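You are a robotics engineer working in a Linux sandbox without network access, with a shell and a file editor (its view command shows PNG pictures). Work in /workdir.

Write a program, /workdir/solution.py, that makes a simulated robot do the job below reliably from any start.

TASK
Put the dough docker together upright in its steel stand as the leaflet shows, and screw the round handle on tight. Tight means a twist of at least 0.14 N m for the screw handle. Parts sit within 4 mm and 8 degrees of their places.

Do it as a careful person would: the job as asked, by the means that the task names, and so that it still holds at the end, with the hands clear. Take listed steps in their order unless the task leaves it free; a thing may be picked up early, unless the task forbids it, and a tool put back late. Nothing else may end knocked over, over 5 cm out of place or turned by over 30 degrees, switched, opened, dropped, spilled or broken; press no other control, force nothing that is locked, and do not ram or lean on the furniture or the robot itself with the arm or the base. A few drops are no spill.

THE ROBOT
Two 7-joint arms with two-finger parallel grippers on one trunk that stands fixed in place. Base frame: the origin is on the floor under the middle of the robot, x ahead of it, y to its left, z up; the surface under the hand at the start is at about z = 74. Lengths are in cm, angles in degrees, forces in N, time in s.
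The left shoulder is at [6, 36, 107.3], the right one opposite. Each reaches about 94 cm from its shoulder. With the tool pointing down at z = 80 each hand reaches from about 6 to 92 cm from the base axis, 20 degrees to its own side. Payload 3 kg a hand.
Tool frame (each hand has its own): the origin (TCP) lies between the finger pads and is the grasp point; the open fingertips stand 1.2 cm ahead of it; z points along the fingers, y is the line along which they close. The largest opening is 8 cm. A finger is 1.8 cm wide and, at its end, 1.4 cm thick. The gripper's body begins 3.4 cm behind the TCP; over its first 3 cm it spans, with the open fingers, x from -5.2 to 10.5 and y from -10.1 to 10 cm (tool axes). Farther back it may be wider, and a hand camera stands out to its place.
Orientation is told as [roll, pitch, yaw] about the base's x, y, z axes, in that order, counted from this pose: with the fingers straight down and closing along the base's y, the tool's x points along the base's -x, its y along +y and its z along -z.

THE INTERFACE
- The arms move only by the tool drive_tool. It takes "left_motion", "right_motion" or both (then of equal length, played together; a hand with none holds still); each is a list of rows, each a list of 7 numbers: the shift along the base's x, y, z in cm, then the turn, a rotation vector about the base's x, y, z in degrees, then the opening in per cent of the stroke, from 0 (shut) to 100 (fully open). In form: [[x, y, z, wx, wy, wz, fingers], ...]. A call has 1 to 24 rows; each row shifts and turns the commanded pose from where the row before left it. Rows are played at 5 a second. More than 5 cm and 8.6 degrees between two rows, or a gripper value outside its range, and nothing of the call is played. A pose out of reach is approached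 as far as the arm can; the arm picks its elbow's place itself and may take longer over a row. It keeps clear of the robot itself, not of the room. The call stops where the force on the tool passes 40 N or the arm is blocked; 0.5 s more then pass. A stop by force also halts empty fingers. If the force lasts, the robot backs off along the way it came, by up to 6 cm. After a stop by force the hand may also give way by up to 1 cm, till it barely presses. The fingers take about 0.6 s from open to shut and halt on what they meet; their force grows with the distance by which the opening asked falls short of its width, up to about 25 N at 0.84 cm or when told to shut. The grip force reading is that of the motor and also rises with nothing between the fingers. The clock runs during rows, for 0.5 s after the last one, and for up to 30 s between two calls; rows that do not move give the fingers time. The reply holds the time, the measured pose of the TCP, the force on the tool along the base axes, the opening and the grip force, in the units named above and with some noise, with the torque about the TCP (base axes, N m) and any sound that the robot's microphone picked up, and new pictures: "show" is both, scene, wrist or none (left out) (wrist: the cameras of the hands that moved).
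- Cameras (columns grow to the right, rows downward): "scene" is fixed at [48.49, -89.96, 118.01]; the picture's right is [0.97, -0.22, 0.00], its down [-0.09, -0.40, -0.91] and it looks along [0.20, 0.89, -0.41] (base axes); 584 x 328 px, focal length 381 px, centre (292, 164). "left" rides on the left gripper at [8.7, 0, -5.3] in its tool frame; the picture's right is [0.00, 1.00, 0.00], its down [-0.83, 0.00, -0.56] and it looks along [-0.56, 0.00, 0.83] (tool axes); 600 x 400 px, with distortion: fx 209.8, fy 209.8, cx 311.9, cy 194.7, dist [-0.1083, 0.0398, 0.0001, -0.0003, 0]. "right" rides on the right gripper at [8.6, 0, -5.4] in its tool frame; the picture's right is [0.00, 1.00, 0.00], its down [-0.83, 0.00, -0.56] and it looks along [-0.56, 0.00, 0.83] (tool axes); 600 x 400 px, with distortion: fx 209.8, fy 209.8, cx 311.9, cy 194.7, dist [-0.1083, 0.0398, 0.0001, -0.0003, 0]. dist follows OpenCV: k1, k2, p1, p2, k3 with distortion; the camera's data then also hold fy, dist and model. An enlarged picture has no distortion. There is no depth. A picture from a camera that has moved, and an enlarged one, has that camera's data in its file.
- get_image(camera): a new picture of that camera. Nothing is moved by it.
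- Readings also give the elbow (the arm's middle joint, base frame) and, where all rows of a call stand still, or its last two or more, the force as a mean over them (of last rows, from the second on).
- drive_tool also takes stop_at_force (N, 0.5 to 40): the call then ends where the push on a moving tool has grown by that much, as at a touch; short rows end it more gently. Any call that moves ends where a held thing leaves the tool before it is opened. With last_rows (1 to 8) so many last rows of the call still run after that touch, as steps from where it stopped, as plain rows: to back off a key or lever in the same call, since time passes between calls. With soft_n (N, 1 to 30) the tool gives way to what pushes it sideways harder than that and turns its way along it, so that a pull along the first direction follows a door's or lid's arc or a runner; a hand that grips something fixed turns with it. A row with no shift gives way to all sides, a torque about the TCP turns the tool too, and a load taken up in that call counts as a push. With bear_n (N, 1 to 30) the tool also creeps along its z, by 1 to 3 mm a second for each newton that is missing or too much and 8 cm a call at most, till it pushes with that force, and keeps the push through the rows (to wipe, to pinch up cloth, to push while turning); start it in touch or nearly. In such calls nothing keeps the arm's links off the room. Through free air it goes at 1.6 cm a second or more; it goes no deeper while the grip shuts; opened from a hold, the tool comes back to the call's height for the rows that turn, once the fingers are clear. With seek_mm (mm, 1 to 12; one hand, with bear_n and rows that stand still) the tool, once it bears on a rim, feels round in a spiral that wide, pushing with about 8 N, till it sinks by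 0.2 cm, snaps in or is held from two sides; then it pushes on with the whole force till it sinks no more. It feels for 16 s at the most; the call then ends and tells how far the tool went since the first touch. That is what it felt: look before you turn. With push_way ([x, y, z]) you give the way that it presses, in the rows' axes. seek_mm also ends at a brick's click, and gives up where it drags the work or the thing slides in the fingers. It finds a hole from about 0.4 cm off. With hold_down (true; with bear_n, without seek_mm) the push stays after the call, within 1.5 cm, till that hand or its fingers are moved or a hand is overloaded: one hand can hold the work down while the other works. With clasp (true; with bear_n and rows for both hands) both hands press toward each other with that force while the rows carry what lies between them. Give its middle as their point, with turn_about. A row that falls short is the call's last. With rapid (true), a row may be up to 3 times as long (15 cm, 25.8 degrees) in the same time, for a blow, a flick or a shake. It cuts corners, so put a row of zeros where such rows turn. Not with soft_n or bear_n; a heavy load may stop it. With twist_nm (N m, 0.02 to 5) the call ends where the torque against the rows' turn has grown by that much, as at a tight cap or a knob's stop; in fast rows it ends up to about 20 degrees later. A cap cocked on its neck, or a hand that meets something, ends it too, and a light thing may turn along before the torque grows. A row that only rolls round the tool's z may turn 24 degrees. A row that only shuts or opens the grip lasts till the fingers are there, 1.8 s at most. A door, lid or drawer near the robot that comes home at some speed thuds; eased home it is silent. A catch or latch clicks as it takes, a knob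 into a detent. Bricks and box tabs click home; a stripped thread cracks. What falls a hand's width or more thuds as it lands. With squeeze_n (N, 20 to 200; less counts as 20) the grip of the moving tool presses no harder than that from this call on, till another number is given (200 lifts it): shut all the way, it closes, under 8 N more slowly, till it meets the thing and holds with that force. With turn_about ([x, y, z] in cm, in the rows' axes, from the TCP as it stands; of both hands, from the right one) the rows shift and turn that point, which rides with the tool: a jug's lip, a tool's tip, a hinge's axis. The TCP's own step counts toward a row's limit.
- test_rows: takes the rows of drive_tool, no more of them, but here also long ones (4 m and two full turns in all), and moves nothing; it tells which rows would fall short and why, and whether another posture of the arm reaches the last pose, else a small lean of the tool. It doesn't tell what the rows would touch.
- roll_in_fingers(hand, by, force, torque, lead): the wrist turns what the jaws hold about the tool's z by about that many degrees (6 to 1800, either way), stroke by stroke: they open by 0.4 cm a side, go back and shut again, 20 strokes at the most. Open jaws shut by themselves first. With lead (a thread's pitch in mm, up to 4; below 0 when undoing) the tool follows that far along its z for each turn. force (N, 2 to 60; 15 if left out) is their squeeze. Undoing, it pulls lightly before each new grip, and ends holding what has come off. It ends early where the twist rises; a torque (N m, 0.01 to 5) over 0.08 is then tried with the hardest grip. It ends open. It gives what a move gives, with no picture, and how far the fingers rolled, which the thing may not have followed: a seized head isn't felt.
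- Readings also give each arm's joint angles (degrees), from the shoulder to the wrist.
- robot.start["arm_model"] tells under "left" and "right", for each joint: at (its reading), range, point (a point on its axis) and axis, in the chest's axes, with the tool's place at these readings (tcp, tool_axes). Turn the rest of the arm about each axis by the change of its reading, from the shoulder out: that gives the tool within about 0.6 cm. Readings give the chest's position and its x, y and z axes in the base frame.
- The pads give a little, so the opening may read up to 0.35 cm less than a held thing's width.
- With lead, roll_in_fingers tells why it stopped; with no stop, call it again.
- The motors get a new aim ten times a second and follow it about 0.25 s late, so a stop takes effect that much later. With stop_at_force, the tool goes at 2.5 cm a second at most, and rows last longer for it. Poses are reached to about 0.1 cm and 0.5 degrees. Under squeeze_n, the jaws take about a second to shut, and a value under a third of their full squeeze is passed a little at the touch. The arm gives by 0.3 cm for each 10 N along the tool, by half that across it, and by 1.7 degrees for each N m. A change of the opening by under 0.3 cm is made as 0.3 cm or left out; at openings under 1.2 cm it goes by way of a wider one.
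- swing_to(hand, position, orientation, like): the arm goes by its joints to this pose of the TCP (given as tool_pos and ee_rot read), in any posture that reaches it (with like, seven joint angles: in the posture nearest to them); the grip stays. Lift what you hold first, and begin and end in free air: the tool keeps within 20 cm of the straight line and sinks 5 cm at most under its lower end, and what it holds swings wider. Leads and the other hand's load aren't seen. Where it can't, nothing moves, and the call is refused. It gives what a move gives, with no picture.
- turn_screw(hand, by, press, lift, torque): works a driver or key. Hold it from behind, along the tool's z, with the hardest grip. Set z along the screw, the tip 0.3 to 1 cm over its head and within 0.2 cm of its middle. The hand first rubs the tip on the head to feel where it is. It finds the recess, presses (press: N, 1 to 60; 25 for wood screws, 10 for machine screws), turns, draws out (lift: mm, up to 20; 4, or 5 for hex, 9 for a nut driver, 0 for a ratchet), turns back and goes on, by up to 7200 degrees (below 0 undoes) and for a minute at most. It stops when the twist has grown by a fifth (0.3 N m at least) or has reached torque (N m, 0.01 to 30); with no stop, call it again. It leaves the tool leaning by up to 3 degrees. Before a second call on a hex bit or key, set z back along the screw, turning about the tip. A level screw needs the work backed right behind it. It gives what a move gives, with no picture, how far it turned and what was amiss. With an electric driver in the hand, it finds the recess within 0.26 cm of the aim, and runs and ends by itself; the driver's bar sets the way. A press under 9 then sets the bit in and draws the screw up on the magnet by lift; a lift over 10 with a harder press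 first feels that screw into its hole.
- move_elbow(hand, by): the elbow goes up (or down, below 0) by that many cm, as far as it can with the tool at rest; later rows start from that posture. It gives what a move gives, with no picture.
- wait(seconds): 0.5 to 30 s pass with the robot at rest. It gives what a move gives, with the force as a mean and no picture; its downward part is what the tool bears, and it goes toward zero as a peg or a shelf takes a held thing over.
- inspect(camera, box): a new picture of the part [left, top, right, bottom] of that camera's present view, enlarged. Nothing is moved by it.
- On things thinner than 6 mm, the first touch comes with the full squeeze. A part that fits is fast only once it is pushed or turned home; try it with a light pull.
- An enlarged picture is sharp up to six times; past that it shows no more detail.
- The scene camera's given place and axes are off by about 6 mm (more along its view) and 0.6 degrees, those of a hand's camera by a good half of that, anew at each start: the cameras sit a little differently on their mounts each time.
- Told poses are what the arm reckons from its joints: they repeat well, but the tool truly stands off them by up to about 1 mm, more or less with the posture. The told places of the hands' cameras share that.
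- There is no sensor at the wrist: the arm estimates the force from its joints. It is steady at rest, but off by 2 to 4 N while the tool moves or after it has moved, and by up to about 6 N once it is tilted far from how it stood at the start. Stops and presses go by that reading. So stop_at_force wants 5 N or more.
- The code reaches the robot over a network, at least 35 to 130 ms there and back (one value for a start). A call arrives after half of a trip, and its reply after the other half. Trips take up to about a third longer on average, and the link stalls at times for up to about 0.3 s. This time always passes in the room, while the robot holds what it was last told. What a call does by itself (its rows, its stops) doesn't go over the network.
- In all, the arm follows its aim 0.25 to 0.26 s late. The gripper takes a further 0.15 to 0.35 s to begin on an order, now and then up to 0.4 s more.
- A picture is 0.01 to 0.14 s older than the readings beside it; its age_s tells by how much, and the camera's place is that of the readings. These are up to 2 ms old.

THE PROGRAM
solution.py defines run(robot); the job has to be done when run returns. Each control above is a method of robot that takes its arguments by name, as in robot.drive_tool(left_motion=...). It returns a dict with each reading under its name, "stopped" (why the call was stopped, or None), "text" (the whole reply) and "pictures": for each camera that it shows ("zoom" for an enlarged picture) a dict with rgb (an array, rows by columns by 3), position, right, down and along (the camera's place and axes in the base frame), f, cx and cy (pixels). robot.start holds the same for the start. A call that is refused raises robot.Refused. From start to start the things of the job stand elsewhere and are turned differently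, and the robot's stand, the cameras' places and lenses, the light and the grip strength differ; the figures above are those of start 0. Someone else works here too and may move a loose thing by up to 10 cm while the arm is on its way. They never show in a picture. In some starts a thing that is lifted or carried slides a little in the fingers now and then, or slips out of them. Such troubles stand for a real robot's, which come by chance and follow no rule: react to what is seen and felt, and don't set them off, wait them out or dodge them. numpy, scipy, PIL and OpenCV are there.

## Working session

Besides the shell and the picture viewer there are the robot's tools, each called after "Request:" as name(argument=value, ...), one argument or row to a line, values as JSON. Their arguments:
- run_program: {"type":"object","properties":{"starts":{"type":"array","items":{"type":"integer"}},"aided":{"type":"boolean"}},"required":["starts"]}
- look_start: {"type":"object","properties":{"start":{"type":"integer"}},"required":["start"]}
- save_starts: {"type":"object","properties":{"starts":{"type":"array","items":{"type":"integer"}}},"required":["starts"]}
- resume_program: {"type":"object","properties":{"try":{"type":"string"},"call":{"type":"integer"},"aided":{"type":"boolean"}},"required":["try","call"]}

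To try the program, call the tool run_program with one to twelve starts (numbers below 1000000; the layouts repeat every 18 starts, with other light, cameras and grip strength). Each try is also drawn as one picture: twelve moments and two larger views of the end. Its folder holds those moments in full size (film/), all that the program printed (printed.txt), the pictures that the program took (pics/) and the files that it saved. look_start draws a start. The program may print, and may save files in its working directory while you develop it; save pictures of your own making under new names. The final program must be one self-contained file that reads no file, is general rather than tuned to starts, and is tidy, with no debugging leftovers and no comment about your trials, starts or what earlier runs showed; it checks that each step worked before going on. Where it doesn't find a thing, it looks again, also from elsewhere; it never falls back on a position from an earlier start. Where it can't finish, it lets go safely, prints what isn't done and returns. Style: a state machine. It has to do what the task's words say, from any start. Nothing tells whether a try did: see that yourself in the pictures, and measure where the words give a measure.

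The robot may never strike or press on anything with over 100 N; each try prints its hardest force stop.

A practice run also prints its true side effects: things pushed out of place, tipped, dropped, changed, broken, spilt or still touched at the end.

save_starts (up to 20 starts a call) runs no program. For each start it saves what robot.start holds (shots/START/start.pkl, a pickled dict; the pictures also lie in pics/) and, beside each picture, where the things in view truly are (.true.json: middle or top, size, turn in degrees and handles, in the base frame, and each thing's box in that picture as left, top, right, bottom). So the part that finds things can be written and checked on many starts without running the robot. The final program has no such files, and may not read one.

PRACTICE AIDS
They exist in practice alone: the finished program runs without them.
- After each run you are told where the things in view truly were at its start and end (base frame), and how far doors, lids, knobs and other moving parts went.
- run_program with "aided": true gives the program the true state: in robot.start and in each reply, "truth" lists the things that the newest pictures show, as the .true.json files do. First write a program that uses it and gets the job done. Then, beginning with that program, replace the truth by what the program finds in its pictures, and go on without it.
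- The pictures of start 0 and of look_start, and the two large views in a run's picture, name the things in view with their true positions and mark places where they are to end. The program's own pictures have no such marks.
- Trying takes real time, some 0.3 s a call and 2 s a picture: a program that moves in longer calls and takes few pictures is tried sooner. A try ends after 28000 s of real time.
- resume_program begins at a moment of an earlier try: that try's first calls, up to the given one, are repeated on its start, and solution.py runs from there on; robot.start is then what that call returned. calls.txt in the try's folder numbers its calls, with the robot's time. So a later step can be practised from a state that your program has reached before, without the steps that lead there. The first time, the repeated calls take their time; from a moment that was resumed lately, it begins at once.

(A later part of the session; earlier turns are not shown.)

View /tmp/m.png

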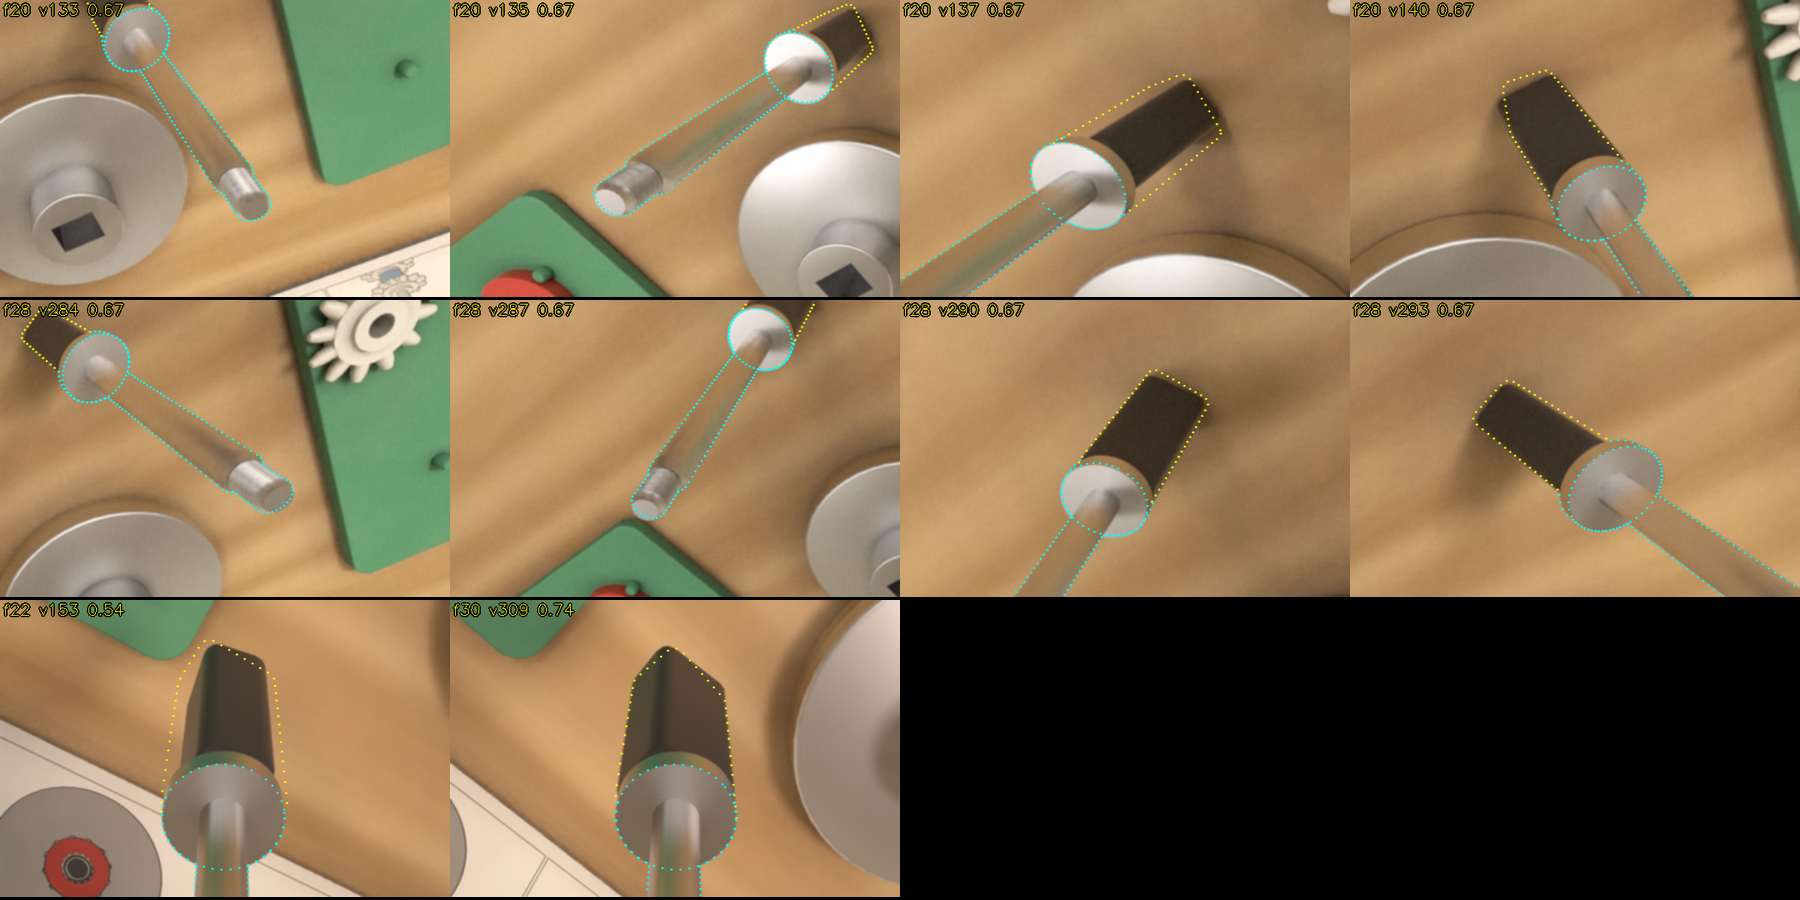

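```bash
cd /workdir; ls; wc -l dev/p*.py; cat dev/p6_job.py
```

```text
build.py
dev
dev_bak_1100
dev_bak_1330
dev_bak_1430
dev_bak_1600
dev_bak_1700
lg.sh
mont.py
pics
runs
shots
solution.py
start0
  121 dev/p0_base.py
  215 dev/p1_vision.py
  160 dev/p2_models.py
  268 dev/p3_arm.py
  361 dev/p4_scene.py
  203 dev/p5_find.py
  414 dev/p6_job.py
 1742 total
# ---------------------------------------------------------------- the job

LOOK_HEIGHT = 99.0  # of the TCP: the open fingers pass over the axle's tip
SURVEYS = [((42, 36), (66, 36), (66, 10), (46, 12)), ((36, 48), (58, 54), (70, 24), (56, 2), (38, 18))]
GOOD_FIT = 0.4
HOVER = 0.4  # of a part over its place, before it is lowered
PROBES = [(0, 0), (0.16, 0), (-0.16, 0), (0.08, 0.14), (-0.08, -0.14), (-0.08, 0.14), (0.08, -0.14), (0.32, 0), (-0.32, 0)]
TWIST = 0.25  # N m, with a margin over the 0.14 that is asked
HANDLE_GRIP = 2.6  # over its middle, when it is turned
PITCH = 1.25  # mm, of the axle's thread
SETBACKS_A_STEP, PICKS_A_STEP = 9, 12


class Job:
    """The state machine: each state is a method that returns the next one."""

    def __init__(self, robot):
        self.robot = robot
        self.arms = [Arm(robot, side) for side in ("left", "right")]
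        self.scene = Scene(self.arms)
        self.arm = self.part = self.grasp = self.stroke = None
        self.retry = self.calibrate  # the state that follows a setback
        self.surveys = self.setbacks = self.picks = 0
        self.tight = False  # whether the handle has borne the twist

    def run(self, state):
        while state:
            try:
                state = state()
            except (Setback, self.robot.Refused) as setback:
                print(f"Setback: {setback}.")
                self.setbacks += 1
                state = self.recover if self.setbacks <= SETBACKS_A_STEP else self.give_up

    @property
    def kind(self):
        """The sort of part that is due."""
        return ORDER[len(self.scene.built)]

    # ---- shared moves

    def travel(self, arm, goal, without=()):
        """Take an arm to a pose by a clear way, with the other arm at its home."""
        for other in self.arms:
            if other is not arm and apart(other.aim, other.home) > 1:
                other.go(*self.scene.route(other, other.home))
                other.raise_elbow()
        arm.go(*self.scene.route(arm, goal, without))
        arm.raise_elbow()

    def two_views(self, arm, points, attitude, height, margin, without, used=()):
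        views = []
        for pose in self.scene.vantages(arm, points, attitude, height, without, used):
            self.travel(arm, pose)
            views.append(arm.look(points, margin))
        return views

    def measure_part(self, part):
        """Fit a loose part in two enlarged views, and from elsewhere if need be; forget it if it isn't there."""
        kind, used = part.kind, []
        arm = min(self.arms, key=lambda arm: apart(arm.shoulder, part.middle))
        attitude = [0, 0, heading(part.middle - arm.shoulder)]
        standing = kind is AXLE and part.upright
        points = part.points if standing else part.middle + circle(max(kind.radius, kind.high - kind.mark[2]), 0)
        while len(used) < 4:
            views = self.two_views(arm, points, attitude, LOOK_HEIGHT, 1.8, [part], used)
            if not views:
                break
            place, score = (fit_part(part.shape, views, [part.place], (0.5, 0.5, 0.1, 1, 1, 0.5), 1.3) if standing
                            else fit_resting(kind, views, np.r_[part.middle[:2], self.scene.floor(part.middle[None])]))
            if score > GOOD_FIT:
                part.place, part.views = place, views
                if kind is AXLE and self.scene.boards[0].distance(carry(place, Z * (AXLE.low + 1))) > -0.02:
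                    self.measure_ends(arm, part, attitude)
                part.place = self.scene.settle(part, part.views)[0]
                return
            used += views
        self.scene.loose.remove(part)

    def measure_ends(self, arm, axle, attitude):
        """Fit the axle outside its holder, where it may be turned anyhow, in enlarged views of its two ends."""
        ends = [axle.points[np.abs(AXLE.points[:, 2] - z) < 5] for z in (-2, -16)]
        views = [view for end in ends for view in self.two_views(arm, end, attitude, LOOK_HEIGHT, 1.8, [axle])]
        place, score = fit_turned_axle(axle, views) if views else (None, 0)
        if score > GOOD_FIT:
            axle.place, axle.views = place, views

    def measure_in_hand(self, arm):
        """Correct the place of the held part, which may have slid in the fingers; False if it can't be made out."""
        held = arm.held
        far = held.kind.points[:, 2] < (-10 if held.kind is AXLE else np.inf)
        for _ in range(3):
            view = arm.look(carry(arm.tool, held.points[far]), 0.7, past_held=False)
            place, score = fit_held(held, view.seen_from(view.tool))
            if score < GOOD_FIT:
                return False
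            moved, held.place = np.linalg.norm(place[:3, 3] - held.place[:3, 3]), place
            if moved < 0.7:
                break
        return True

    def probe(self, arm, start, offset, depth):
        """Lower the held part from a little off the start, by depth or until it is stopped; gives how far it sank."""
        across = tool_axes(start)[:, 1]
        over = shifted(start, np.dot(offset, [np.cross(across, Z), across]))
        if not np.allclose(arm.aim, over):
            arm.go(shifted(arm.aim, Z * (over[2] - arm.aim[2])), over, within=0.04, step=1.2)
        arm.drive(shifted(over, -Z * depth), stop_at_force=7)
        return start[2] - arm.pose[2]

    def enter(self, arm, start, depth, least):
        """Probe round the start until the held part no longer lands on the rim; gives how far it sank."""
        for offset in PROBES:
            if (sunk := self.probe(arm, start, offset, depth)) > least:
                return sunk
        raise Setback(f"the {self.kind.name} does not find its way in")

    def feed(self, arm, depth, least):
        """Lower the held part by depth or until it is stopped; where that is too soon, feel for the way on."""
        start = arm.aim
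        sunk = self.enter(arm, start, depth, HOVER + 0.3)
        for _ in range(2):
            if sunk < least:
                arm.call("drive_tool", **{f"{arm.side}_motion": [[0] * 7] * 3}, bear_n=5, seek_mm=3, push_way=[0, 0, -1])
                arm.aim = arm.pose
                arm.drive(shifted(arm.aim, Z * (start[2] - depth - arm.aim[2])), stop_at_force=7)
                sunk = start[2] - arm.pose[2]
        if sunk < least:
            raise Setback(f"the {self.kind.name} caught {sunk - HOVER:.1f} cm down its way")

    def put_down(self, arm):
        """Put the held part on a free place of the table."""
        kind = arm.held.kind
        for _ in range(2):
            cost, pose, place = self.scene.plan_set_down(arm, kind, arm.held.place)
            if np.isinf(cost):
                raise Setback(f"there is no place to put the {kind.name} down")
            self.travel(arm, shifted(pose, Z * 2.5))
            before = arm.held.place
            self.measure_in_hand(arm)
            if angle(before[:3, 2], arm.held.place[:3, 2]) < 8:
                break
        pose = pose_near(place @ inverse(arm.held.place), pose)
        arm.go(shifted(pose, Z * 1.2), within=0.1, step=1.5)
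        arm.drive(shifted(pose, -Z * 0.1), stop_at_force=6)
        arm.release(min(kind.width + 2, STROKE))
        self.scene.loose.insert(0, Thing(kind, place))
        self.rise(arm, 6)

    def rise(self, arm, by):
        arm.go(shifted(arm.aim, Z * by), step=2.5)

    # ---- states

    def calibrate(self):
        for arm in self.arms:
            for x, y in SURVEYS[0]:
                self.travel(arm, shifted(arm.home, [x - 42, (y - 36) * arm.outward, 0]))
                if arm.calibrate():
                    break
            else:
                raise Setback(f"the {arm.side} camera can't make out its own fingers")
        self.retry = self.survey
        return self.survey

    def survey(self):
        """Look over the whole table and note where everything is."""
        scene, views = self.scene, []
        spots = SURVEYS[self.setbacks > 1 and self.surveys % 2]
        self.surveys += 1
        for arm in self.arms:
            own = []
            for x, y in spots:
                self.travel(arm, np.r_[x, y * arm.outward, arm.home[2:]])
                own.append(arm.look())
            arm.tone = wood_tone(own)
            for view in own:
                view.tone = arm.tone
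            views += own
        scene.update(views)
        return self.measure

    def measure(self):
        """Look closely at each part that has only been sighted, and see that none is missing."""
        scene, self.retry = self.scene, self.survey
        while sighted := scene.weed():
            self.measure_part(sighted[0])
        if scene.newest and scene.lacking(self.kind, scene.loose):
            return self.verify
        scene.newest = None
        missing = sorted({kind.name for kind in ORDER if scene.lacking(kind, scene.loose) > 0})
        if missing and self.setbacks < 2:
            raise Setback(f"not in sight: {', '.join(missing)}")
        return self.choose

    def choose(self):
        """Settle on the next part, or on one that is in its way, and on how to take it."""
        scene, self.retry = self.scene, self.survey
        if len(scene.built) == len(ORDER):
            return self.finish
        if self.picks == PICKS_A_STEP:
            return self.give_up
        if self.arm and self.arm.held:
            return self.aim
        due = [part for part in scene.near(scene.stand, np.inf) if part.kind is self.kind]
        for part in due:
            self.part, self.grasp = part, scene.plan_pick(part)
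            for other in scene.near(part, 16) if self.grasp.cost > EASY + 5 else ():
                if scene.plan_pick(part, [other]).cost < self.grasp.cost - 3 and (aside := scene.plan_pick(other)).arm:
                    print(f"The {other.kind.name} is in the way of the {part.kind.name} and is taken first.")
                    self.part, self.grasp = other, aside
                    break
            if self.grasp.arm and (self.grasp.cost < EASY or self.picks % 4 != 3):
                return self.pick
        for part in due:
            self.stroke = scene.plan_push(part)
            if self.stroke:
                self.part = part
                return self.push
        if due and self.grasp.arm:
            return self.pick
        for part in due:
            part.views = []
        raise Setback(f"no {self.kind.name} is in sight and within reach")

    def push(self):
        """Push a part that leaves the hand no room to where it can be gripped."""
        (arm, first, last), part = self.stroke, self.part
        self.arm, self.picks = arm, self.picks + 1
        print(f"The {part.kind.name} lies cramped and is pushed into the open.")
        arm.set_gap(0)
        self.travel(arm, shifted(first, Z * 5))
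        arm.go(shifted(first, Z * 3), within=0.08)
        part.views = []
        if not arm.drive(first, stop_at_force=10):
            raise Setback(f"the fingers met something beside the {part.kind.name}")
        arm.drive(last, stop_at_force=10)
        part.place = frame((arm.pose - first)[:3] * [1, 1, 0]) @ part.place
        self.rise(arm, 6)
        arm.asked_gap = STROKE
        return self.measure

    def pick(self):
        """Take a last close look at the part, grip it and lift it."""
        part, kind = self.part, self.part.kind
        _, arm, held, planned, gap = self.grasp
        self.arm, arm.asked_gap = arm, gap
        self.picks += 1
        closing = tool_axes(planned)[:, 1]
        upward = unit(Z - closing[2] * closing) * max(4.2, part.points[:, 2].max() - planned[2] + 2.4)
        self.travel(arm, shifted(planned, upward))
        points = part.points
        near = arm.look(points[np.linalg.norm(points - planned[:3], axis=1) < 8], 1.0)
        place, score = self.scene.settle(part, part.views + [near], search=0.4)
        pose = pose_near(place @ inverse(held), planned)
        if score < GOOD_FIT or np.linalg.norm((pose - planned)[:3]) > 0.6 or np.abs(pose - planned)[3:].max() > 12:
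            part.views = []
            raise Setback(f"the {kind.name} is not where it was")
        part.place = place
        arm.go(shifted(pose, upward * 0.6), within=0.08)
        if not arm.drive(pose, stop_at_force=10) and np.linalg.norm(arm.pose[:3] - pose[:3]) > 0.3:
            part.views = []
            raise Setback(f"the fingers met something on their way to the {kind.name}")
        self.scene.loose.remove(part)
        held = inverse(arm.tool) @ place
        arm.set_gap(0)
        if not -0.55 < arm.gap - kind.width < 0.3:
            raise Setback(f"the fingers closed to {arm.gap:.1f} cm on the {kind.name}")
        held[1, 3] -= carry(held, Z * kind.grips[0])[1]
        arm.held = Thing(kind, held)
        arm.go(*self.scene.way_up(arm), step=1.2)
        return self.aim

    def aim(self):
        """Bring the part right over its place, measuring both with the same camera."""
        arm, scene, kind = self.arm, self.scene, self.arm.held.kind
        cost, yaw, planned = scene.plan_mount(arm, kind, arm.held.place)
        if np.isinf(cost):
            return self.set_down
        target = scene.stand if kind is AXLE else scene.built[0]
        marks = carry(target.place, circle(1.5, STAND.high, 8) if kind is AXLE else AXLE.solids[0].points[::4])
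        hanging = np.vstack([arm.load(), CAMERA])
        hang = (hanging[:, 3] - hanging[:, :3] @ tool_axes(planned)[2]).max()
        views = self.two_views(arm, marks, planned[3:], marks[:, 2].max() + hang + 3, 1.6, [target])
        if not self.measure_in_hand(arm):
            raise Setback(f"the {kind.name} can't be made out in the fingers")
        mouth = scene.find_mouth(views)
        cost, yaw, planned = scene.plan_mount(arm, kind, arm.held.place)
        if np.isinf(cost):
            return self.set_down
        over = pose_near(level(mouth + Z * (HOVER - kind.low), yaw) @ inverse(arm.held.place), planned)
        self.retry, scene.newest = self.verify, Thing(kind, scene.seat(kind))
        self.travel(arm, shifted(over, Z * 2), without=[scene.newest])
        arm.go(over, within=0.04, step=1.2)
        return self.lower

    def lower(self):
        """Lower the axle into its socket, or another part over the thread, and let go."""
        arm, kind = self.arm, self.kind
        above = carry(arm.tool, arm.held.place[:3, 3])[2] - self.scene.seat(kind)[2, 3]
        if kind is AXLE:
            self.feed(arm, above + 0.2, above - 0.4)
        elif kind is HANDLE:
            # Beside its bore the handle lands on the tip; over the thread it sinks half a centimetre farther.
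            start = arm.aim
            on_tip = max(self.probe(arm, start, (0, 0.75), above), HOVER - 0.2)
            if self.enter(arm, start, above, on_tip + 0.28) > on_tip + 0.9:
                raise Setback("the handle did not meet the thread")
        else:
            headroom = (arm.held.place[2, 3] + PALM_BACK) / -arm.held.place[2, 2] - 0.45
            self.feed(arm, min(above - 0.15, HOVER - kind.low + min(headroom, 4.0)), THREAD + 0.75)
        arm.release()
        self.rise(arm, 5.5)
        return self.screw if kind is HANDLE else self.verify

    def screw(self):
        """Take the handle from above and start its thread under a light push."""
        grip = carry(self.scene.seat(HANDLE), Z * HANDLE_GRIP)
        self.arm = arm = min(self.arms, key=lambda arm: apart(arm.shoulder, grip))
        self.retry, self.tight, arm.asked_gap = self.verify, False, STROKE
        pose = np.r_[grip, 0, 0, heading(grip - arm.shoulder) + 45]
        self.travel(arm, shifted(pose, Z * 4.5))
        arm.go(pose, within=0.08, step=1.5)
        arm.set_gap(0)
        if abs(arm.gap - HANDLE.width) > 0.4:
            raise Setback(f"the fingers closed to {arm.gap:.1f} cm on the handle")
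        arm.call("drive_tool", **{f"{arm.side}_motion": [[0, 0, 0, 0, 0, -15, 0]] * 6}, bear_n=5, twist_nm=TWIST)
        arm.aim = arm.pose
        arm.release()
        return self.tighten

    def tighten(self):
        """Roll the handle down its thread until the twist is reached twice running."""
        arm, felt = self.arm, False
        for _ in range(7):
            arm.go(np.r_[carry(self.scene.seat(HANDLE), Z * HANDLE_GRIP), 0, 0, arm.aim[5]], within=0.08, step=1.2)
            reply = arm.call("roll_in_fingers", hand=arm.side, by=900, force=20, torque=TWIST, lead=PITCH)
            arm.aim = arm.pose
            arm.release()  # all the way, since the handle may cling to a pad
            before, felt = felt, "torque asked for" in (reply["stopped"] or "")
            if before and felt and reply["fingers rolled"] < 120:
                self.tight = True
                self.rise(arm, 6)
                return self.verify
        raise Setback("the handle does not get tight")

    def verify(self):
        """See that the part sits in its place."""
        arm, scene, kind = self.arm, self.scene, self.kind
        part, self.retry = Thing(kind, scene.seat(kind)), self.survey
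        arm.asked_gap = STROKE
        attitude, height = [0, 0, heading(part.middle - arm.shoulder)], max(LOOK_HEIGHT, part.points[:, 2].max() + 4)
        guesses = [part.place @ level((0, 0, 0), a) for a in ((0, 10, 20) if kind is PIN_WHEEL else (0,))]
        guesses += [frame(Z * up) @ part.place for up in (0.5, 1.0) if kind is HANDLE]
        spread, used = (0.1, 0.1, 0.2, 1, 1, 0.5 if kind is AXLE else 4), []
        for quick in (True, False, False)[kind in (AXLE, HANDLE):]:
            views = ([arm.look(part.points)] if quick else
                     self.two_views(arm, part.points, attitude, height, 1.0, [scene.newest, *scene.built], used))
            used += views
            place, score = fit_part(part.shape, views, guesses, spread, search=0.3) if views else (None, 0)
            if score > GOOD_FIT and abs(place[2, 3] - part.place[2, 3]) < 0.35 and (self.tight or kind is not HANDLE):
                break
            if score > GOOD_FIT and kind is HANDLE:
                self.retry = self.screw
                raise Setback("the handle is not screwed home")
        else:
            raise Setback(f"the {kind.name} is not in its place")
        if kind is AXLE:
            part.place = place
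        scene.built.append(part)
        scene.newest, self.setbacks, self.picks = None, 0, 0
        print(f"Step {len(scene.built)}: the {kind.name} is in place.")
        return self.choose

    def set_down(self):
        """Put the part down so that it can be taken in a better way or by the other arm."""
        self.put_down(self.arm)
        return self.measure

    def recover(self):
        """Back out, and go on from what is now the case."""
        for arm in self.arms:
            if arm.held is None and arm.asked_gap < arm.gap + 0.3 < STROKE:
                arm.release(arm.gap + 1.0)
            if arm.aim[2] < arm.home[2] - 1:
                arm.drive(shifted(arm.aim, Z * 5), step=2.5)
                arm.aim = arm.pose
            if arm.held is None:
                arm.asked_gap = STROKE
        if self.arm and self.arm.held:
            self.retry, self.scene.newest = self.survey, None
            return (self.set_down, self.aim, self.survey)[self.setbacks % 3]
        return self.retry

    def give_up(self):
        """Let go safely and tell what is left."""
        for arm in self.arms:
            for step in (self.recover, lambda: arm.held and self.put_down(arm)) * 3:
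                with contextlib.suppress(Setback, self.robot.Refused):
                    step()
        return self.finish

    def finish(self):
        """Take the hands away and tell how far the job got."""
        for arm in self.arms:
            with contextlib.suppress(Setback, self.robot.Refused):
                arm.go(*self.scene.route(arm, arm.home))
        left = [kind.name for kind in ORDER[len(self.scene.built):]]
        print(f"Not done: {', '.join(left)}." if left else "Done: the docker is together and its handle is tight.")


def run(robot):
    job = Job(robot)
    job.run(job.calibrate)
```

```bash
cd /workdir; cat dev/p4_scene.py
```

```text
# ---------------------------------------------------------------- the table, and where a hand can go on it

LIFTS = (0.3, 0.5, 0.7, 0.85, 0.93, 1.0, 1.12)  # how far the TCP may stand over the place that is gripped
LEAN = 58  # how far from the upright a hand may take a part that has room
EASY = 12  # the cost of a grasp that has room all round

# held is the part's frame in the tool's; gap is the opening on the way there.
Grasp = collections.namedtuple("Grasp", "cost arm held pose gap", defaults=[None] * 4)


class Scene:
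    """What is known of the table and of the things on it."""

    def __init__(self, arms):
        self.arms = arms
        self.stand = self.leaflet = None
        self.newest = None  # the part that has been put on the stand and is not yet checked
        self.boards, self.loose, self.built = [], [], []
        self.bare = np.zeros((0, 3))  # places with bare table all round them

    @property
    def fixtures(self):
        return [thing for thing in (self.stand, self.leaflet, *self.boards, *self.built, self.newest) if thing]

    def near(self, thing, reach):
        """The other loose parts within reach of a thing, the nearest first."""
        others = [other for other in self.loose if other is not thing and apart(other.middle, thing.middle) < reach]
        return sorted(others, key=lambda other: apart(other.middle, thing.middle))

    def distance(self, points, without=()):
        """How far each point is from the table and from all on it."""
        result = points[..., 2] - TABLE
        for thing in self.fixtures + self.loose:
            if thing not in without:
                corners = thing.points
                near = np.all((points > corners.min(0) - 10) & (points < corners.max(0) + 10), axis=-1)
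                result[near] = np.minimum(result[near], thing.distance(points[near]))
        return result

    def room(self, spheres, without=()):
        return (self.distance(spheres[..., :3], without) - spheres[..., 3]).min(-1)

    def rate(self, arm, frames, fingers, without=(), shave=0.0):
        """The poses of many tool frames and the cost of each: infinite where out of reach or touching.

        shave is how much of the margin round the hand and the arm may be given up.
        """
        options = pose_of(frames) + np.multiply.outer([-360, 0, 360], [0, 0, 0, 0, 0, 1])[:, None]
        strain = np.maximum(*[arm.strain(shifted(options, Z * up).reshape(-1, 6)) for up in (0, 5)]).reshape(3, -1)
        poses, cost = options[strain.argmin(0), np.arange(len(frames))], strain.min(0)
        reached = np.flatnonzero(np.isfinite(cost))
        for lot in np.split(reached, range(1000, len(reached), 1000)) if len(reached) else ():
            body = arm.body(poses[lot], fingers)
            body[:, len(fingers):, 3] -= shave
            room = self.room(body, without)
            clear = room > 0.14 - 0.3 * shave
            aside = self.room(body[clear] + [0, 0, 0.5, 0], without)
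            cost[lot[~clear]] = np.inf
            cost[lot[clear]] += 14 * np.clip(0.62 - aside, 0, None) + 12 * np.clip(0.3 - room[clear], 0, None)
        return poses, cost

    def route(self, arm, goal, without=()):
        """A clear way to a pose: straight if that will do, else up, across and down."""
        here, fingers = arm.aim, arm.load()
        lowest = max(min(here[2], goal[2]), TABLE + 9)
        crossings = [(here, goal)] if apart(here, goal) < 1 or min(here[2], goal[2]) >= lowest else []
        crossings += [[shifted(pose, Z * max(height - pose[2], 0)) for pose in (here, goal)]
                      for height in np.arange(lowest, TABLE + 42, 3.0)]
        ends = self.room(arm.body(np.array([here, goal]), fingers), without).min()
        best, least = None, np.inf
        for a, b in crossings:
            way, beyond = min(((way, np.isinf(arm.strain(trace(way), 71.5)).sum()) for way in arm.ways(a, b)),
                              key=lambda option: option[1])
            margin = min(2.2, ends - 0.05) if a is here else 2.2
            if beyond < least and self.room(arm.body(trace(way), fingers), without).min() >= margin:
                best, least = [here, *way, goal], beyond
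            if least == 0:
                break
        if best is None:
            raise Setback(f"there is no clear way for the {arm.side} arm")
        return [pose for last, pose in zip(best, best[1:]) if not np.allclose(pose, last)] or [goal]

    def way_up(self, arm):
        """The way to lift a part; the handle, which rolls, is taken away from the table's edges if there is room."""
        free = shifted(arm.aim, Z * 1.5)
        way = [free, shifted(free, 3 * Z + 8 * unit((self.stand.middle - free[:3]) * [1, 1, 0]))]
        path = trace(way)
        clear = np.isfinite(arm.strain(path)).all() and self.room(arm.body(path, arm.load())).min() > 0.4
        return way if clear and arm.held.kind is HANDLE else [shifted(free, Z * 3)]

    # ---- what the pictures show

    def update(self, views):
        """Bring the scene up to date from whole pictures of the table."""
        stand, leaflet, boards = find_stand(views), find_leaflet(views), find_boards(views)
        if stand and not (self.stand and apart(stand.middle, self.stand.middle) < 0.8):
            for part in self.built:
                part.place = stand.place @ inverse(self.stand.place) @ part.place
            self.stand = stand
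        self.leaflet, self.boards = leaflet or self.leaflet, boards or self.boards
        if not (self.stand and self.leaflet and self.boards):
            raise Setback("the stand, the leaflet and the two boards are not all in sight")
        axles = [Thing(AXLE, self.boards[0].place @ frame((*HOLDER.at, HOLDER.low - AXLE.low)))] * self.lacking(AXLE, [])
        screens = self.stand.bodies[1:] + [body for thing in self.built + axles for body in thing.bodies]
        screens.append(carry(self.leaflet.place, LEAFLET.shape.bodies[0]))
        top = find_table_top(views) * (self.leaflet.distance(GRID + Z * TABLE) > 0)
        top *= np.min([apart(GRID, arm.shoulder) for arm in self.arms], axis=0) < 90
        self.bare = (GRID + Z * TABLE)[::5, ::5][top[::5, ::5] > 9]
        seen = axles + find_loose(Plan(views, screens), top > 2, self.stand)
        kept = [known for known in self.loose if known.views
                and any(part.kind is known.kind and apart(known.middle, part.middle) < 1.2 for part in seen)]
        if kept:
            seen = axles + find_loose(Plan(views, screens + [body for part in kept for body in part.bodies]), top > 2, self.stand)
        self.loose = kept + sorted(seen, key=lambda part: ORDER.index(part.kind))

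    def lacking(self, kind, found):
        """How many parts of a kind are neither built in, nor held, nor among those found."""
        held = [arm.held for arm in self.arms if arm.held]
        return ORDER.count(kind) - sum(part.kind is kind for part in self.built + held + found)

    def weed(self):
        """Forget the sightings that measured parts account for; gives those that are left to be measured."""
        found, sighted = [], []
        for part in sorted(self.loose, key=lambda part: not part.views):
            if self.lacking(part.kind, found) > 0 and all(known.distance(part.middle) > 0.3 for known in found):
                (found if part.views else sighted).append(part)
        self.loose = found + sighted
        return sighted

    def find_mouth(self, views):
        """Where the next part enters: the stand's socket or the axle's tip, fitted in close views."""
        if not views:
            raise Setback("there is no clear view of the part's place")
        if self.built:
            thing, shape = self.built[0], axle_shape(max(self.stack_top, -6))
            guesses = [frame(off) @ thing.place for off in block((0, -0.4, 0.4), (0, -0.4, 0.4), (0,))]
            spread, search = (0.3, 0.3, 0.1, 0.5, 0.5, 0.01), 0.25
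        else:
            thing, shape = self.stand, SOCKET
            guesses = [thing.place @ level((0, 0, 0), yaw) for yaw in range(0, 180, 30)]
            spread, search = (0.4, 0.4, 0.08, 0.05, 0.05, 10), 0.8
        place, score = max((fit([(view, shape) for view in views], guess, spread, search=search) for guess in guesses),
                           key=lambda result: result[1])
        if score < 0.75 * GOOD_FIT:
            raise Setback(f"the {thing.kind.name} is not where it was")
        if self.built:
            foot = carry(self.stand.place, Z * SOCKET_FLOOR)
            thing.place = frame(place[:3, 3], turn_onto(Z, place[:3, 3] - foot) @ self.stand.place[:3, :3])
            return place[:3, 3]
        thing.place = level((*place[:2, 3], TABLE), heading(place[:, 0]))
        return carry(place, Z * STAND.high)

    # ---- where the parts belong

    @property
    def stack_top(self):
        """How high the stack reaches, along the axle."""
        return COLLAR_TOP + sum(part.kind.high - part.kind.low for part in self.built[1:])

    def seat(self, kind):
        """The frame in which the next part ends."""
        stand = self.stand.place
        if kind is AXLE:
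            return level(stand[:3, 3] + Z * (SOCKET_FLOOR - AXLE.low), heading(stand[:, 0]))
        return level(carry(self.built[0].place, Z * (self.stack_top - kind.low)), heading(stand[:, 0]))

    def plan_mount(self, arm, kind, held):
        """The best yaw at which a part, held so, goes in its place: (cost, yaw, pose)."""
        if kind is not ORDER[len(self.built)] or angle(-Z, held[:3, 2]) > (81 if kind is HANDLE else 48):
            return np.inf, None, None
        seat = self.seat(kind)
        position = seat[:3, 3] + Z
        if kind is not AXLE:
            position[2] = max(position[2], self.built[0].place[2, 3] - 2.5)
        yaws = heading(seat[:, 0]) + np.arange(0, 360, kind.period)
        poses, cost = self.rate(arm, level(position, yaws) @ inverse(held), finger_balls(kind.width, kind.width + 1))
        best = np.argmin(cost)
        return cost[best] + 0.06 * angle(-Z, held[:3, 2]), yaws[best], poses[best]

    def free_spots(self, arm, kind):
        """Places where a part can be put down, with how well an arm could then take it to the axle."""
        spots = self.bare[np.isfinite(arm.strain(np.c_[self.bare + 2 * Z, np.zeros((len(self.bare), 3))]))]
        things = self.fixtures + self.loose
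        space = np.min([thing.distance(spots + 0.6 * Z) for thing in things], axis=0)
        cost = np.where(space > kind.radius + 2.5, np.clip(kind.radius + 9 - space, 0, None), np.inf)
        upright = np.zeros((len(spots) + 1, 6))
        upright[:, :3] = np.vstack([spots + 2 * Z, self.stand.place[:3, 3] + 25 * Z])
        onward = [other.strain(upright) for other in self.arms]
        cost += np.min([strain[:-1] + strain[-1] for strain in onward], axis=0)
        cost += (0.25 if kind is HANDLE else 0.1) * apart(spots, upright[-1])
        chosen = []
        for i in np.argsort(cost):
            if np.isfinite(cost[i]) and len(chosen) < 6 and all(apart(spots[i], spots[j]) > 6 for j in chosen):
                chosen.append(i)
        return spots[chosen], cost[chosen]

    def plan_set_down(self, arm, kind, held):
        """The best way to put a part down so that it can be taken better: (cost, pose, its frame there)."""
        spots, spot_cost = self.free_spots(arm, kind)
        if not len(spots):
            return np.inf, None, None
        slants = (0, -90, 90) if kind in (HANDLE, AXLE) else np.r_[-50:51:10, 130:231:10]
        square = turn(Z * (90 - heading(held[1, :3])))
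        spot, yaw, slant = block(range(len(spots)), range(0, 360, 15), slants).T
        spot = spot.astype(int)
        axes = turn(np.outer(yaw, Z)) @ turn(np.outer(slant, Y)) @ square
        heights = -(axes[:, 2] @ kind.points.T).min(1)
        middles = axes[..., 2] * [1, 1, 0] * (kind.low + kind.high) / 2
        places = frame(spots[spot] - middles + np.outer(heights, Z), axes)
        tools = frame(Z * 0.25) @ places @ inverse(held)
        lean = angle(tools[:, :3, 2], -Z)
        spot, slant, axes, places, tools, lean = (a[lean < 76] for a in (spot, slant, axes, places, tools, lean))
        if not len(tools):
            return np.inf, None, None
        load = [finger_balls(kind.width, min(kind.width + 2, STROKE)), balls(carry(held, kind.points[::12]), 0.0)]
        poses, cost = self.rate(arm, tools, np.vstack(load))
        cost += 30 + spot_cost[spot] + 0.04 * lean
        if kind in (HANDLE, AXLE):
            slope = frame(rotation=turn(np.outer(heading(axes[..., 2]), Z)) @ turn(Y * 44) @ TOOL_DOWN)
            again = frame(places[:, :3, 3] + kind.grips[0] * axes[..., 2] + Z) @ slope
            onward = np.min([self.rate(other, again, finger_balls(kind.width, kind.width + 1))[1] for other in self.arms], axis=0)
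            cost += np.where(slant == 0, 0, 5 + np.minimum(onward, 30))
        else:
            cost += 0.1 * np.abs(wrap(slant, 180))
        best = np.argmin(cost)
        return cost[best], shifted(poses[best], -0.25 * Z), places[best]

    # ---- how to take a part

    def floor(self, points):
        """The height of what lies under each point: the table, a board or the stand's foot."""
        heights = np.full(len(points), TABLE)
        for base in (self.stand, *self.boards):
            plate = base.kind.solids[0]
            over = plate.distance(carry(inverse(base.place), points) * [1, 1, 0] + Z * plate.high / 2) < -0.35
            heights[over] = TABLE + plate.high
        return heights

    def settle(self, part, views, search=0.0):
        """Fit a part at the height of what it rests on, which is known better than views tell: (frame, score)."""
        sunk = (self.floor(part.points) - part.points[:, 2]).max()
        rested = frame(Z * sunk * (-0.45 < sunk < 0.6)) @ part.place
        turns = (1, 1, 0.5) if part.kind is AXLE else (3, 3, 3)
        return fit_part(part.shape, views, [rested], (0.3, 0.3, 0.015, *turns), search)

    def grasps(self, arm, part, cramped, without=()):
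        """All ways to take a part, the cheapest first.

        For a cramped part the search is finer, the jaws open less and it may lie off the pads' middle.
        """
        kind, place = part.kind, part.place
        azimuths = kind.azimuths if cramped or kind is PIN_WHEEL else kind.azimuths[::2]
        azimuth, tilt = block(azimuths, range(-140, 141, 5 if cramped else 10)).T
        if kind in (GUIDE, SPACER, HANDLE) and place[2, 2] < 0.99:
            azimuth += heading(place[2, :3])
        axes = place[:3, :3] @ turn(np.outer(azimuth, Z)) @ turn(np.outer(tilt, Y)) @ TOOL_DOWN
        lean, roll = angle(axes[..., 2], -Z), np.abs(angle(axes[..., 1], Z) - 90)
        slides = np.array([0, -1, 1] if cramped else [0]) * (0.5 - kind.span / 2)
        way, grip, lift, slide = block(np.flatnonzero((lean < LEAN + 9 * cramped) & (roll < 24)), kind.grips, LIFTS, slides).T
        axes, lean, roll, slant = (values[way.astype(int)] for values in (axes, lean, roll, np.radians(tilt)))
        offset = lift[:, None] * unit(Z - axes[:, 2, 1:2] * axes[..., 1]) + slide[:, None] * axes[..., 0]
        tools = frame(carry(place, np.outer(grip, Z)) + offset, axes)
        across, ahead = (np.abs((offset * axes[..., k]).sum(1)) for k in (0, 2))
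        overhang = np.maximum(across + kind.span * np.abs(np.cos(slant)) - 0.9, ahead + kind.span * np.abs(np.sin(slant)) - 1.1)
        keep = np.flatnonzero((across < 0.57) & (overhang < 0.1))
        effort = 0.04 * lean + 0.12 * roll + 3 * lift + 3 * np.abs(slide) + 30 * np.clip(overhang - 0.03, 0, None)
        found = []
        for play, penalty in ((0.25, 6),) if cramped else ((0.9, 0), (0.4, 2.5)):
            gap = kind.width + 2 * play
            poses, cost = self.rate(arm, tools[keep], finger_balls(kind.width, gap), [part, *without], 0.35 * cramped)
            found += [Grasp(cost[i] + penalty + effort[k], arm, inverse(tools[k]) @ place, poses[i], gap)
                      for i, k in enumerate(keep) if cost[i] < np.inf]
        return sorted(found, key=lambda grasp: grasp.cost)

    def plan_pick(self, part, without=()):
        """The best grasp for a part, with a view to what comes after it."""
        best, least, kind = Grasp(np.inf), np.inf, part.kind
        palm = np.vstack([PALM, CAMERA])
        for cramped, arm in itertools.product((False, True), self.arms):
            onward = {}
            for grasp in [] if cramped and best.cost < EASY else self.grasps(arm, part, cramped, without):
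                if grasp.cost >= least:
                    break
                held = grasp.held
                if np.any(Thing(kind, held).distance(palm[:, :3]) < palm[:, 3]):
                    continue
                key = (*np.round(held[:3, 0 if kind is AXLE else 2:3].ravel(), 2), *np.round(held[:3, 3] / 1.5))
                if key not in onward:
                    onward[key] = self.plan_mount(arm, kind, held)[0]
                    if np.isinf(onward[key]) and grasp.cost + 30 < least:
                        onward[key] = self.plan_set_down(arm, kind, held)[0]
                if grasp.cost + onward[key] < least:
                    best, least = grasp, grasp.cost + onward[key]
        return best

    def pushes(self, arm, part, shift):
        """The best way for the shut fingers to push a part by shift: (cost, first pose, last pose)."""
        fingers, way, points = finger_balls(0, 0), unit(shift), part.points
        axes = np.array([turn(Z * heading(way)) @ turn(Y * fore) @ turn(X * side) @ turn(Z * spin) @ TOOL_DOWN for fore, side, spin
                         in block(range(-55, 26, 10), range(-60, 61, 12), np.add.outer((0, 90, 180, 270), (-20, 0, 20)).ravel())])
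        tips = fingers[:, :3] @ np.swapaxes(axes, 1, 2)
        over = tips[..., 2] - tips[..., 2].min(1, keepdims=True)
        touch = (tips * (over < 0.6)[..., None]).sum(1) / (over < 0.6).sum(1, keepdims=True)
        front = np.where(over < np.ptp(points[:, 2]) + 0.5, tips @ way, -np.inf).max(1)
        behind = ((part.middle - points) @ way).max() + 0.5
        origins = part.middle - touch + np.outer(touch @ way - front - behind, way)
        origins[:, 2] = points[:, 2].min() + 0.3 - tips[..., 2].min(1)
        poses, cost = self.rate(arm, frame(origins, axes), fingers, shave=0.3)
        cost += 0.04 * angle(axes[..., 2], -Z)
        for i in np.argsort(cost)[:np.isfinite(cost).sum()]:
            path = trace([poses[i], shifted(poses[i], shift + 0.5 * way)])
            if np.isfinite(arm.strain(path)).all() and self.room(arm.body(path, fingers), [part]).min() > 0:
                return cost[i], path[0], path[-1]
        return np.inf, None, None

    def plan_push(self, part):
        """How to push a cramped part to a place where it is easily gripped: (arm, first pose, last pose) or None."""
        best, least = None, np.inf
        for bearing, length in block(range(0, 360, 20), (4.5, 9)):
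            shift = length * turn(Z * bearing)[:, 0]
            if self.distance(part.points + 0.2 * Z + np.linspace(0.1, 1, 12)[:, None, None] * shift, [part]).min() < 0:
                continue
            moved = Thing(part.kind, frame(shift) @ part.place)
            moved.place[2, 3] += (self.floor(moved.points) - moved.points[:, 2]).max()
            after = min((grasp.cost for arm in self.arms for grasp in self.grasps(arm, moved, False, [part])[:1]), default=np.inf)
            for arm in self.arms if after < least else ():
                cost, first, last = self.pushes(arm, part, shift)
                if cost + after < least:
                    best, least = (arm, first, last), cost + after
        return best

    # ---- where to look from

    def vantages(self, arm, points, attitude, height, without=(), used=()):
        """Two poses at this attitude and height from which the camera sees the points well and from two sides."""
        middle, axes = points.mean(0), tool_axes(np.r_[0, 0, 0, attitude])
        camera = frame(rotation=axes) @ arm.mount
        drop = height + camera[2, 3] - middle[2]
        slope, bearing = block((0.2, 0.45, 0.7, 1.0, 1.4, 2.0, 2.8), range(-180, 180, 20)).T
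        eyes = middle + drop * (slope[:, None] * turn(np.outer(bearing + attitude[2], Z))[..., 0] + Z)
        poses = np.c_[eyes - camera[:3, 3], np.tile(attitude, (len(eyes), 1))]
        marks = points[::max(1, len(points) // 13)]
        pixels = arm.pixels((marks - eyes[:, None]) @ camera[:3, :3])
        seen = np.all((pixels > 12) & (pixels < np.array(arm.lens["rgb"].shape[1::-1]) - 12), axis=-1)
        lengths = np.linalg.norm(eyes[:, None] - marks, axis=-1)[..., None, None]
        rays = marks[:, None] + unit(eyes[:, None] - marks)[:, :, None] * (0.8 + (lengths - 5) * np.linspace(0, 1, 36)[:, None])
        seen &= self.distance(rays, without).min(-1) > 0.1
        near = (rays - poses[:, None, None, :3]) @ axes
        seen &= ~np.any([np.all((near > body.min(0) - 0.3) & (near < body.max(0) + 0.3), axis=-1).any(-1)
                         for body in hand_bodies(arm.asked_gap) + (arm.held.bodies if arm.held else [])], axis=0)
        worth = 3 * seen.mean(1) - 0.5 * np.abs(slope - 0.6) - 0.02 * arm.strain(poses)
        worth -= sum(0.6 * (np.linalg.norm(eyes - view.camera[:3, 3], axis=1) < 0.25 * drop) for view in used)
        worth[(self.room(arm.body(poses, arm.load())) < 1.5) | (seen.mean(1) < 0.4)] = -np.inf
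        sight = unit(eyes - middle)
        pairs = worth[:, None] + worth + np.minimum(angle(sight[:, None], sight), 45) / 25
        pairs -= 0.003 * apart(poses, arm.aim)[:, None]
        if not np.isfinite(pairs.max()):
            return []
        return [poses[i] for i in np.unravel_index(np.argmax(pairs), pairs.shape)]
```

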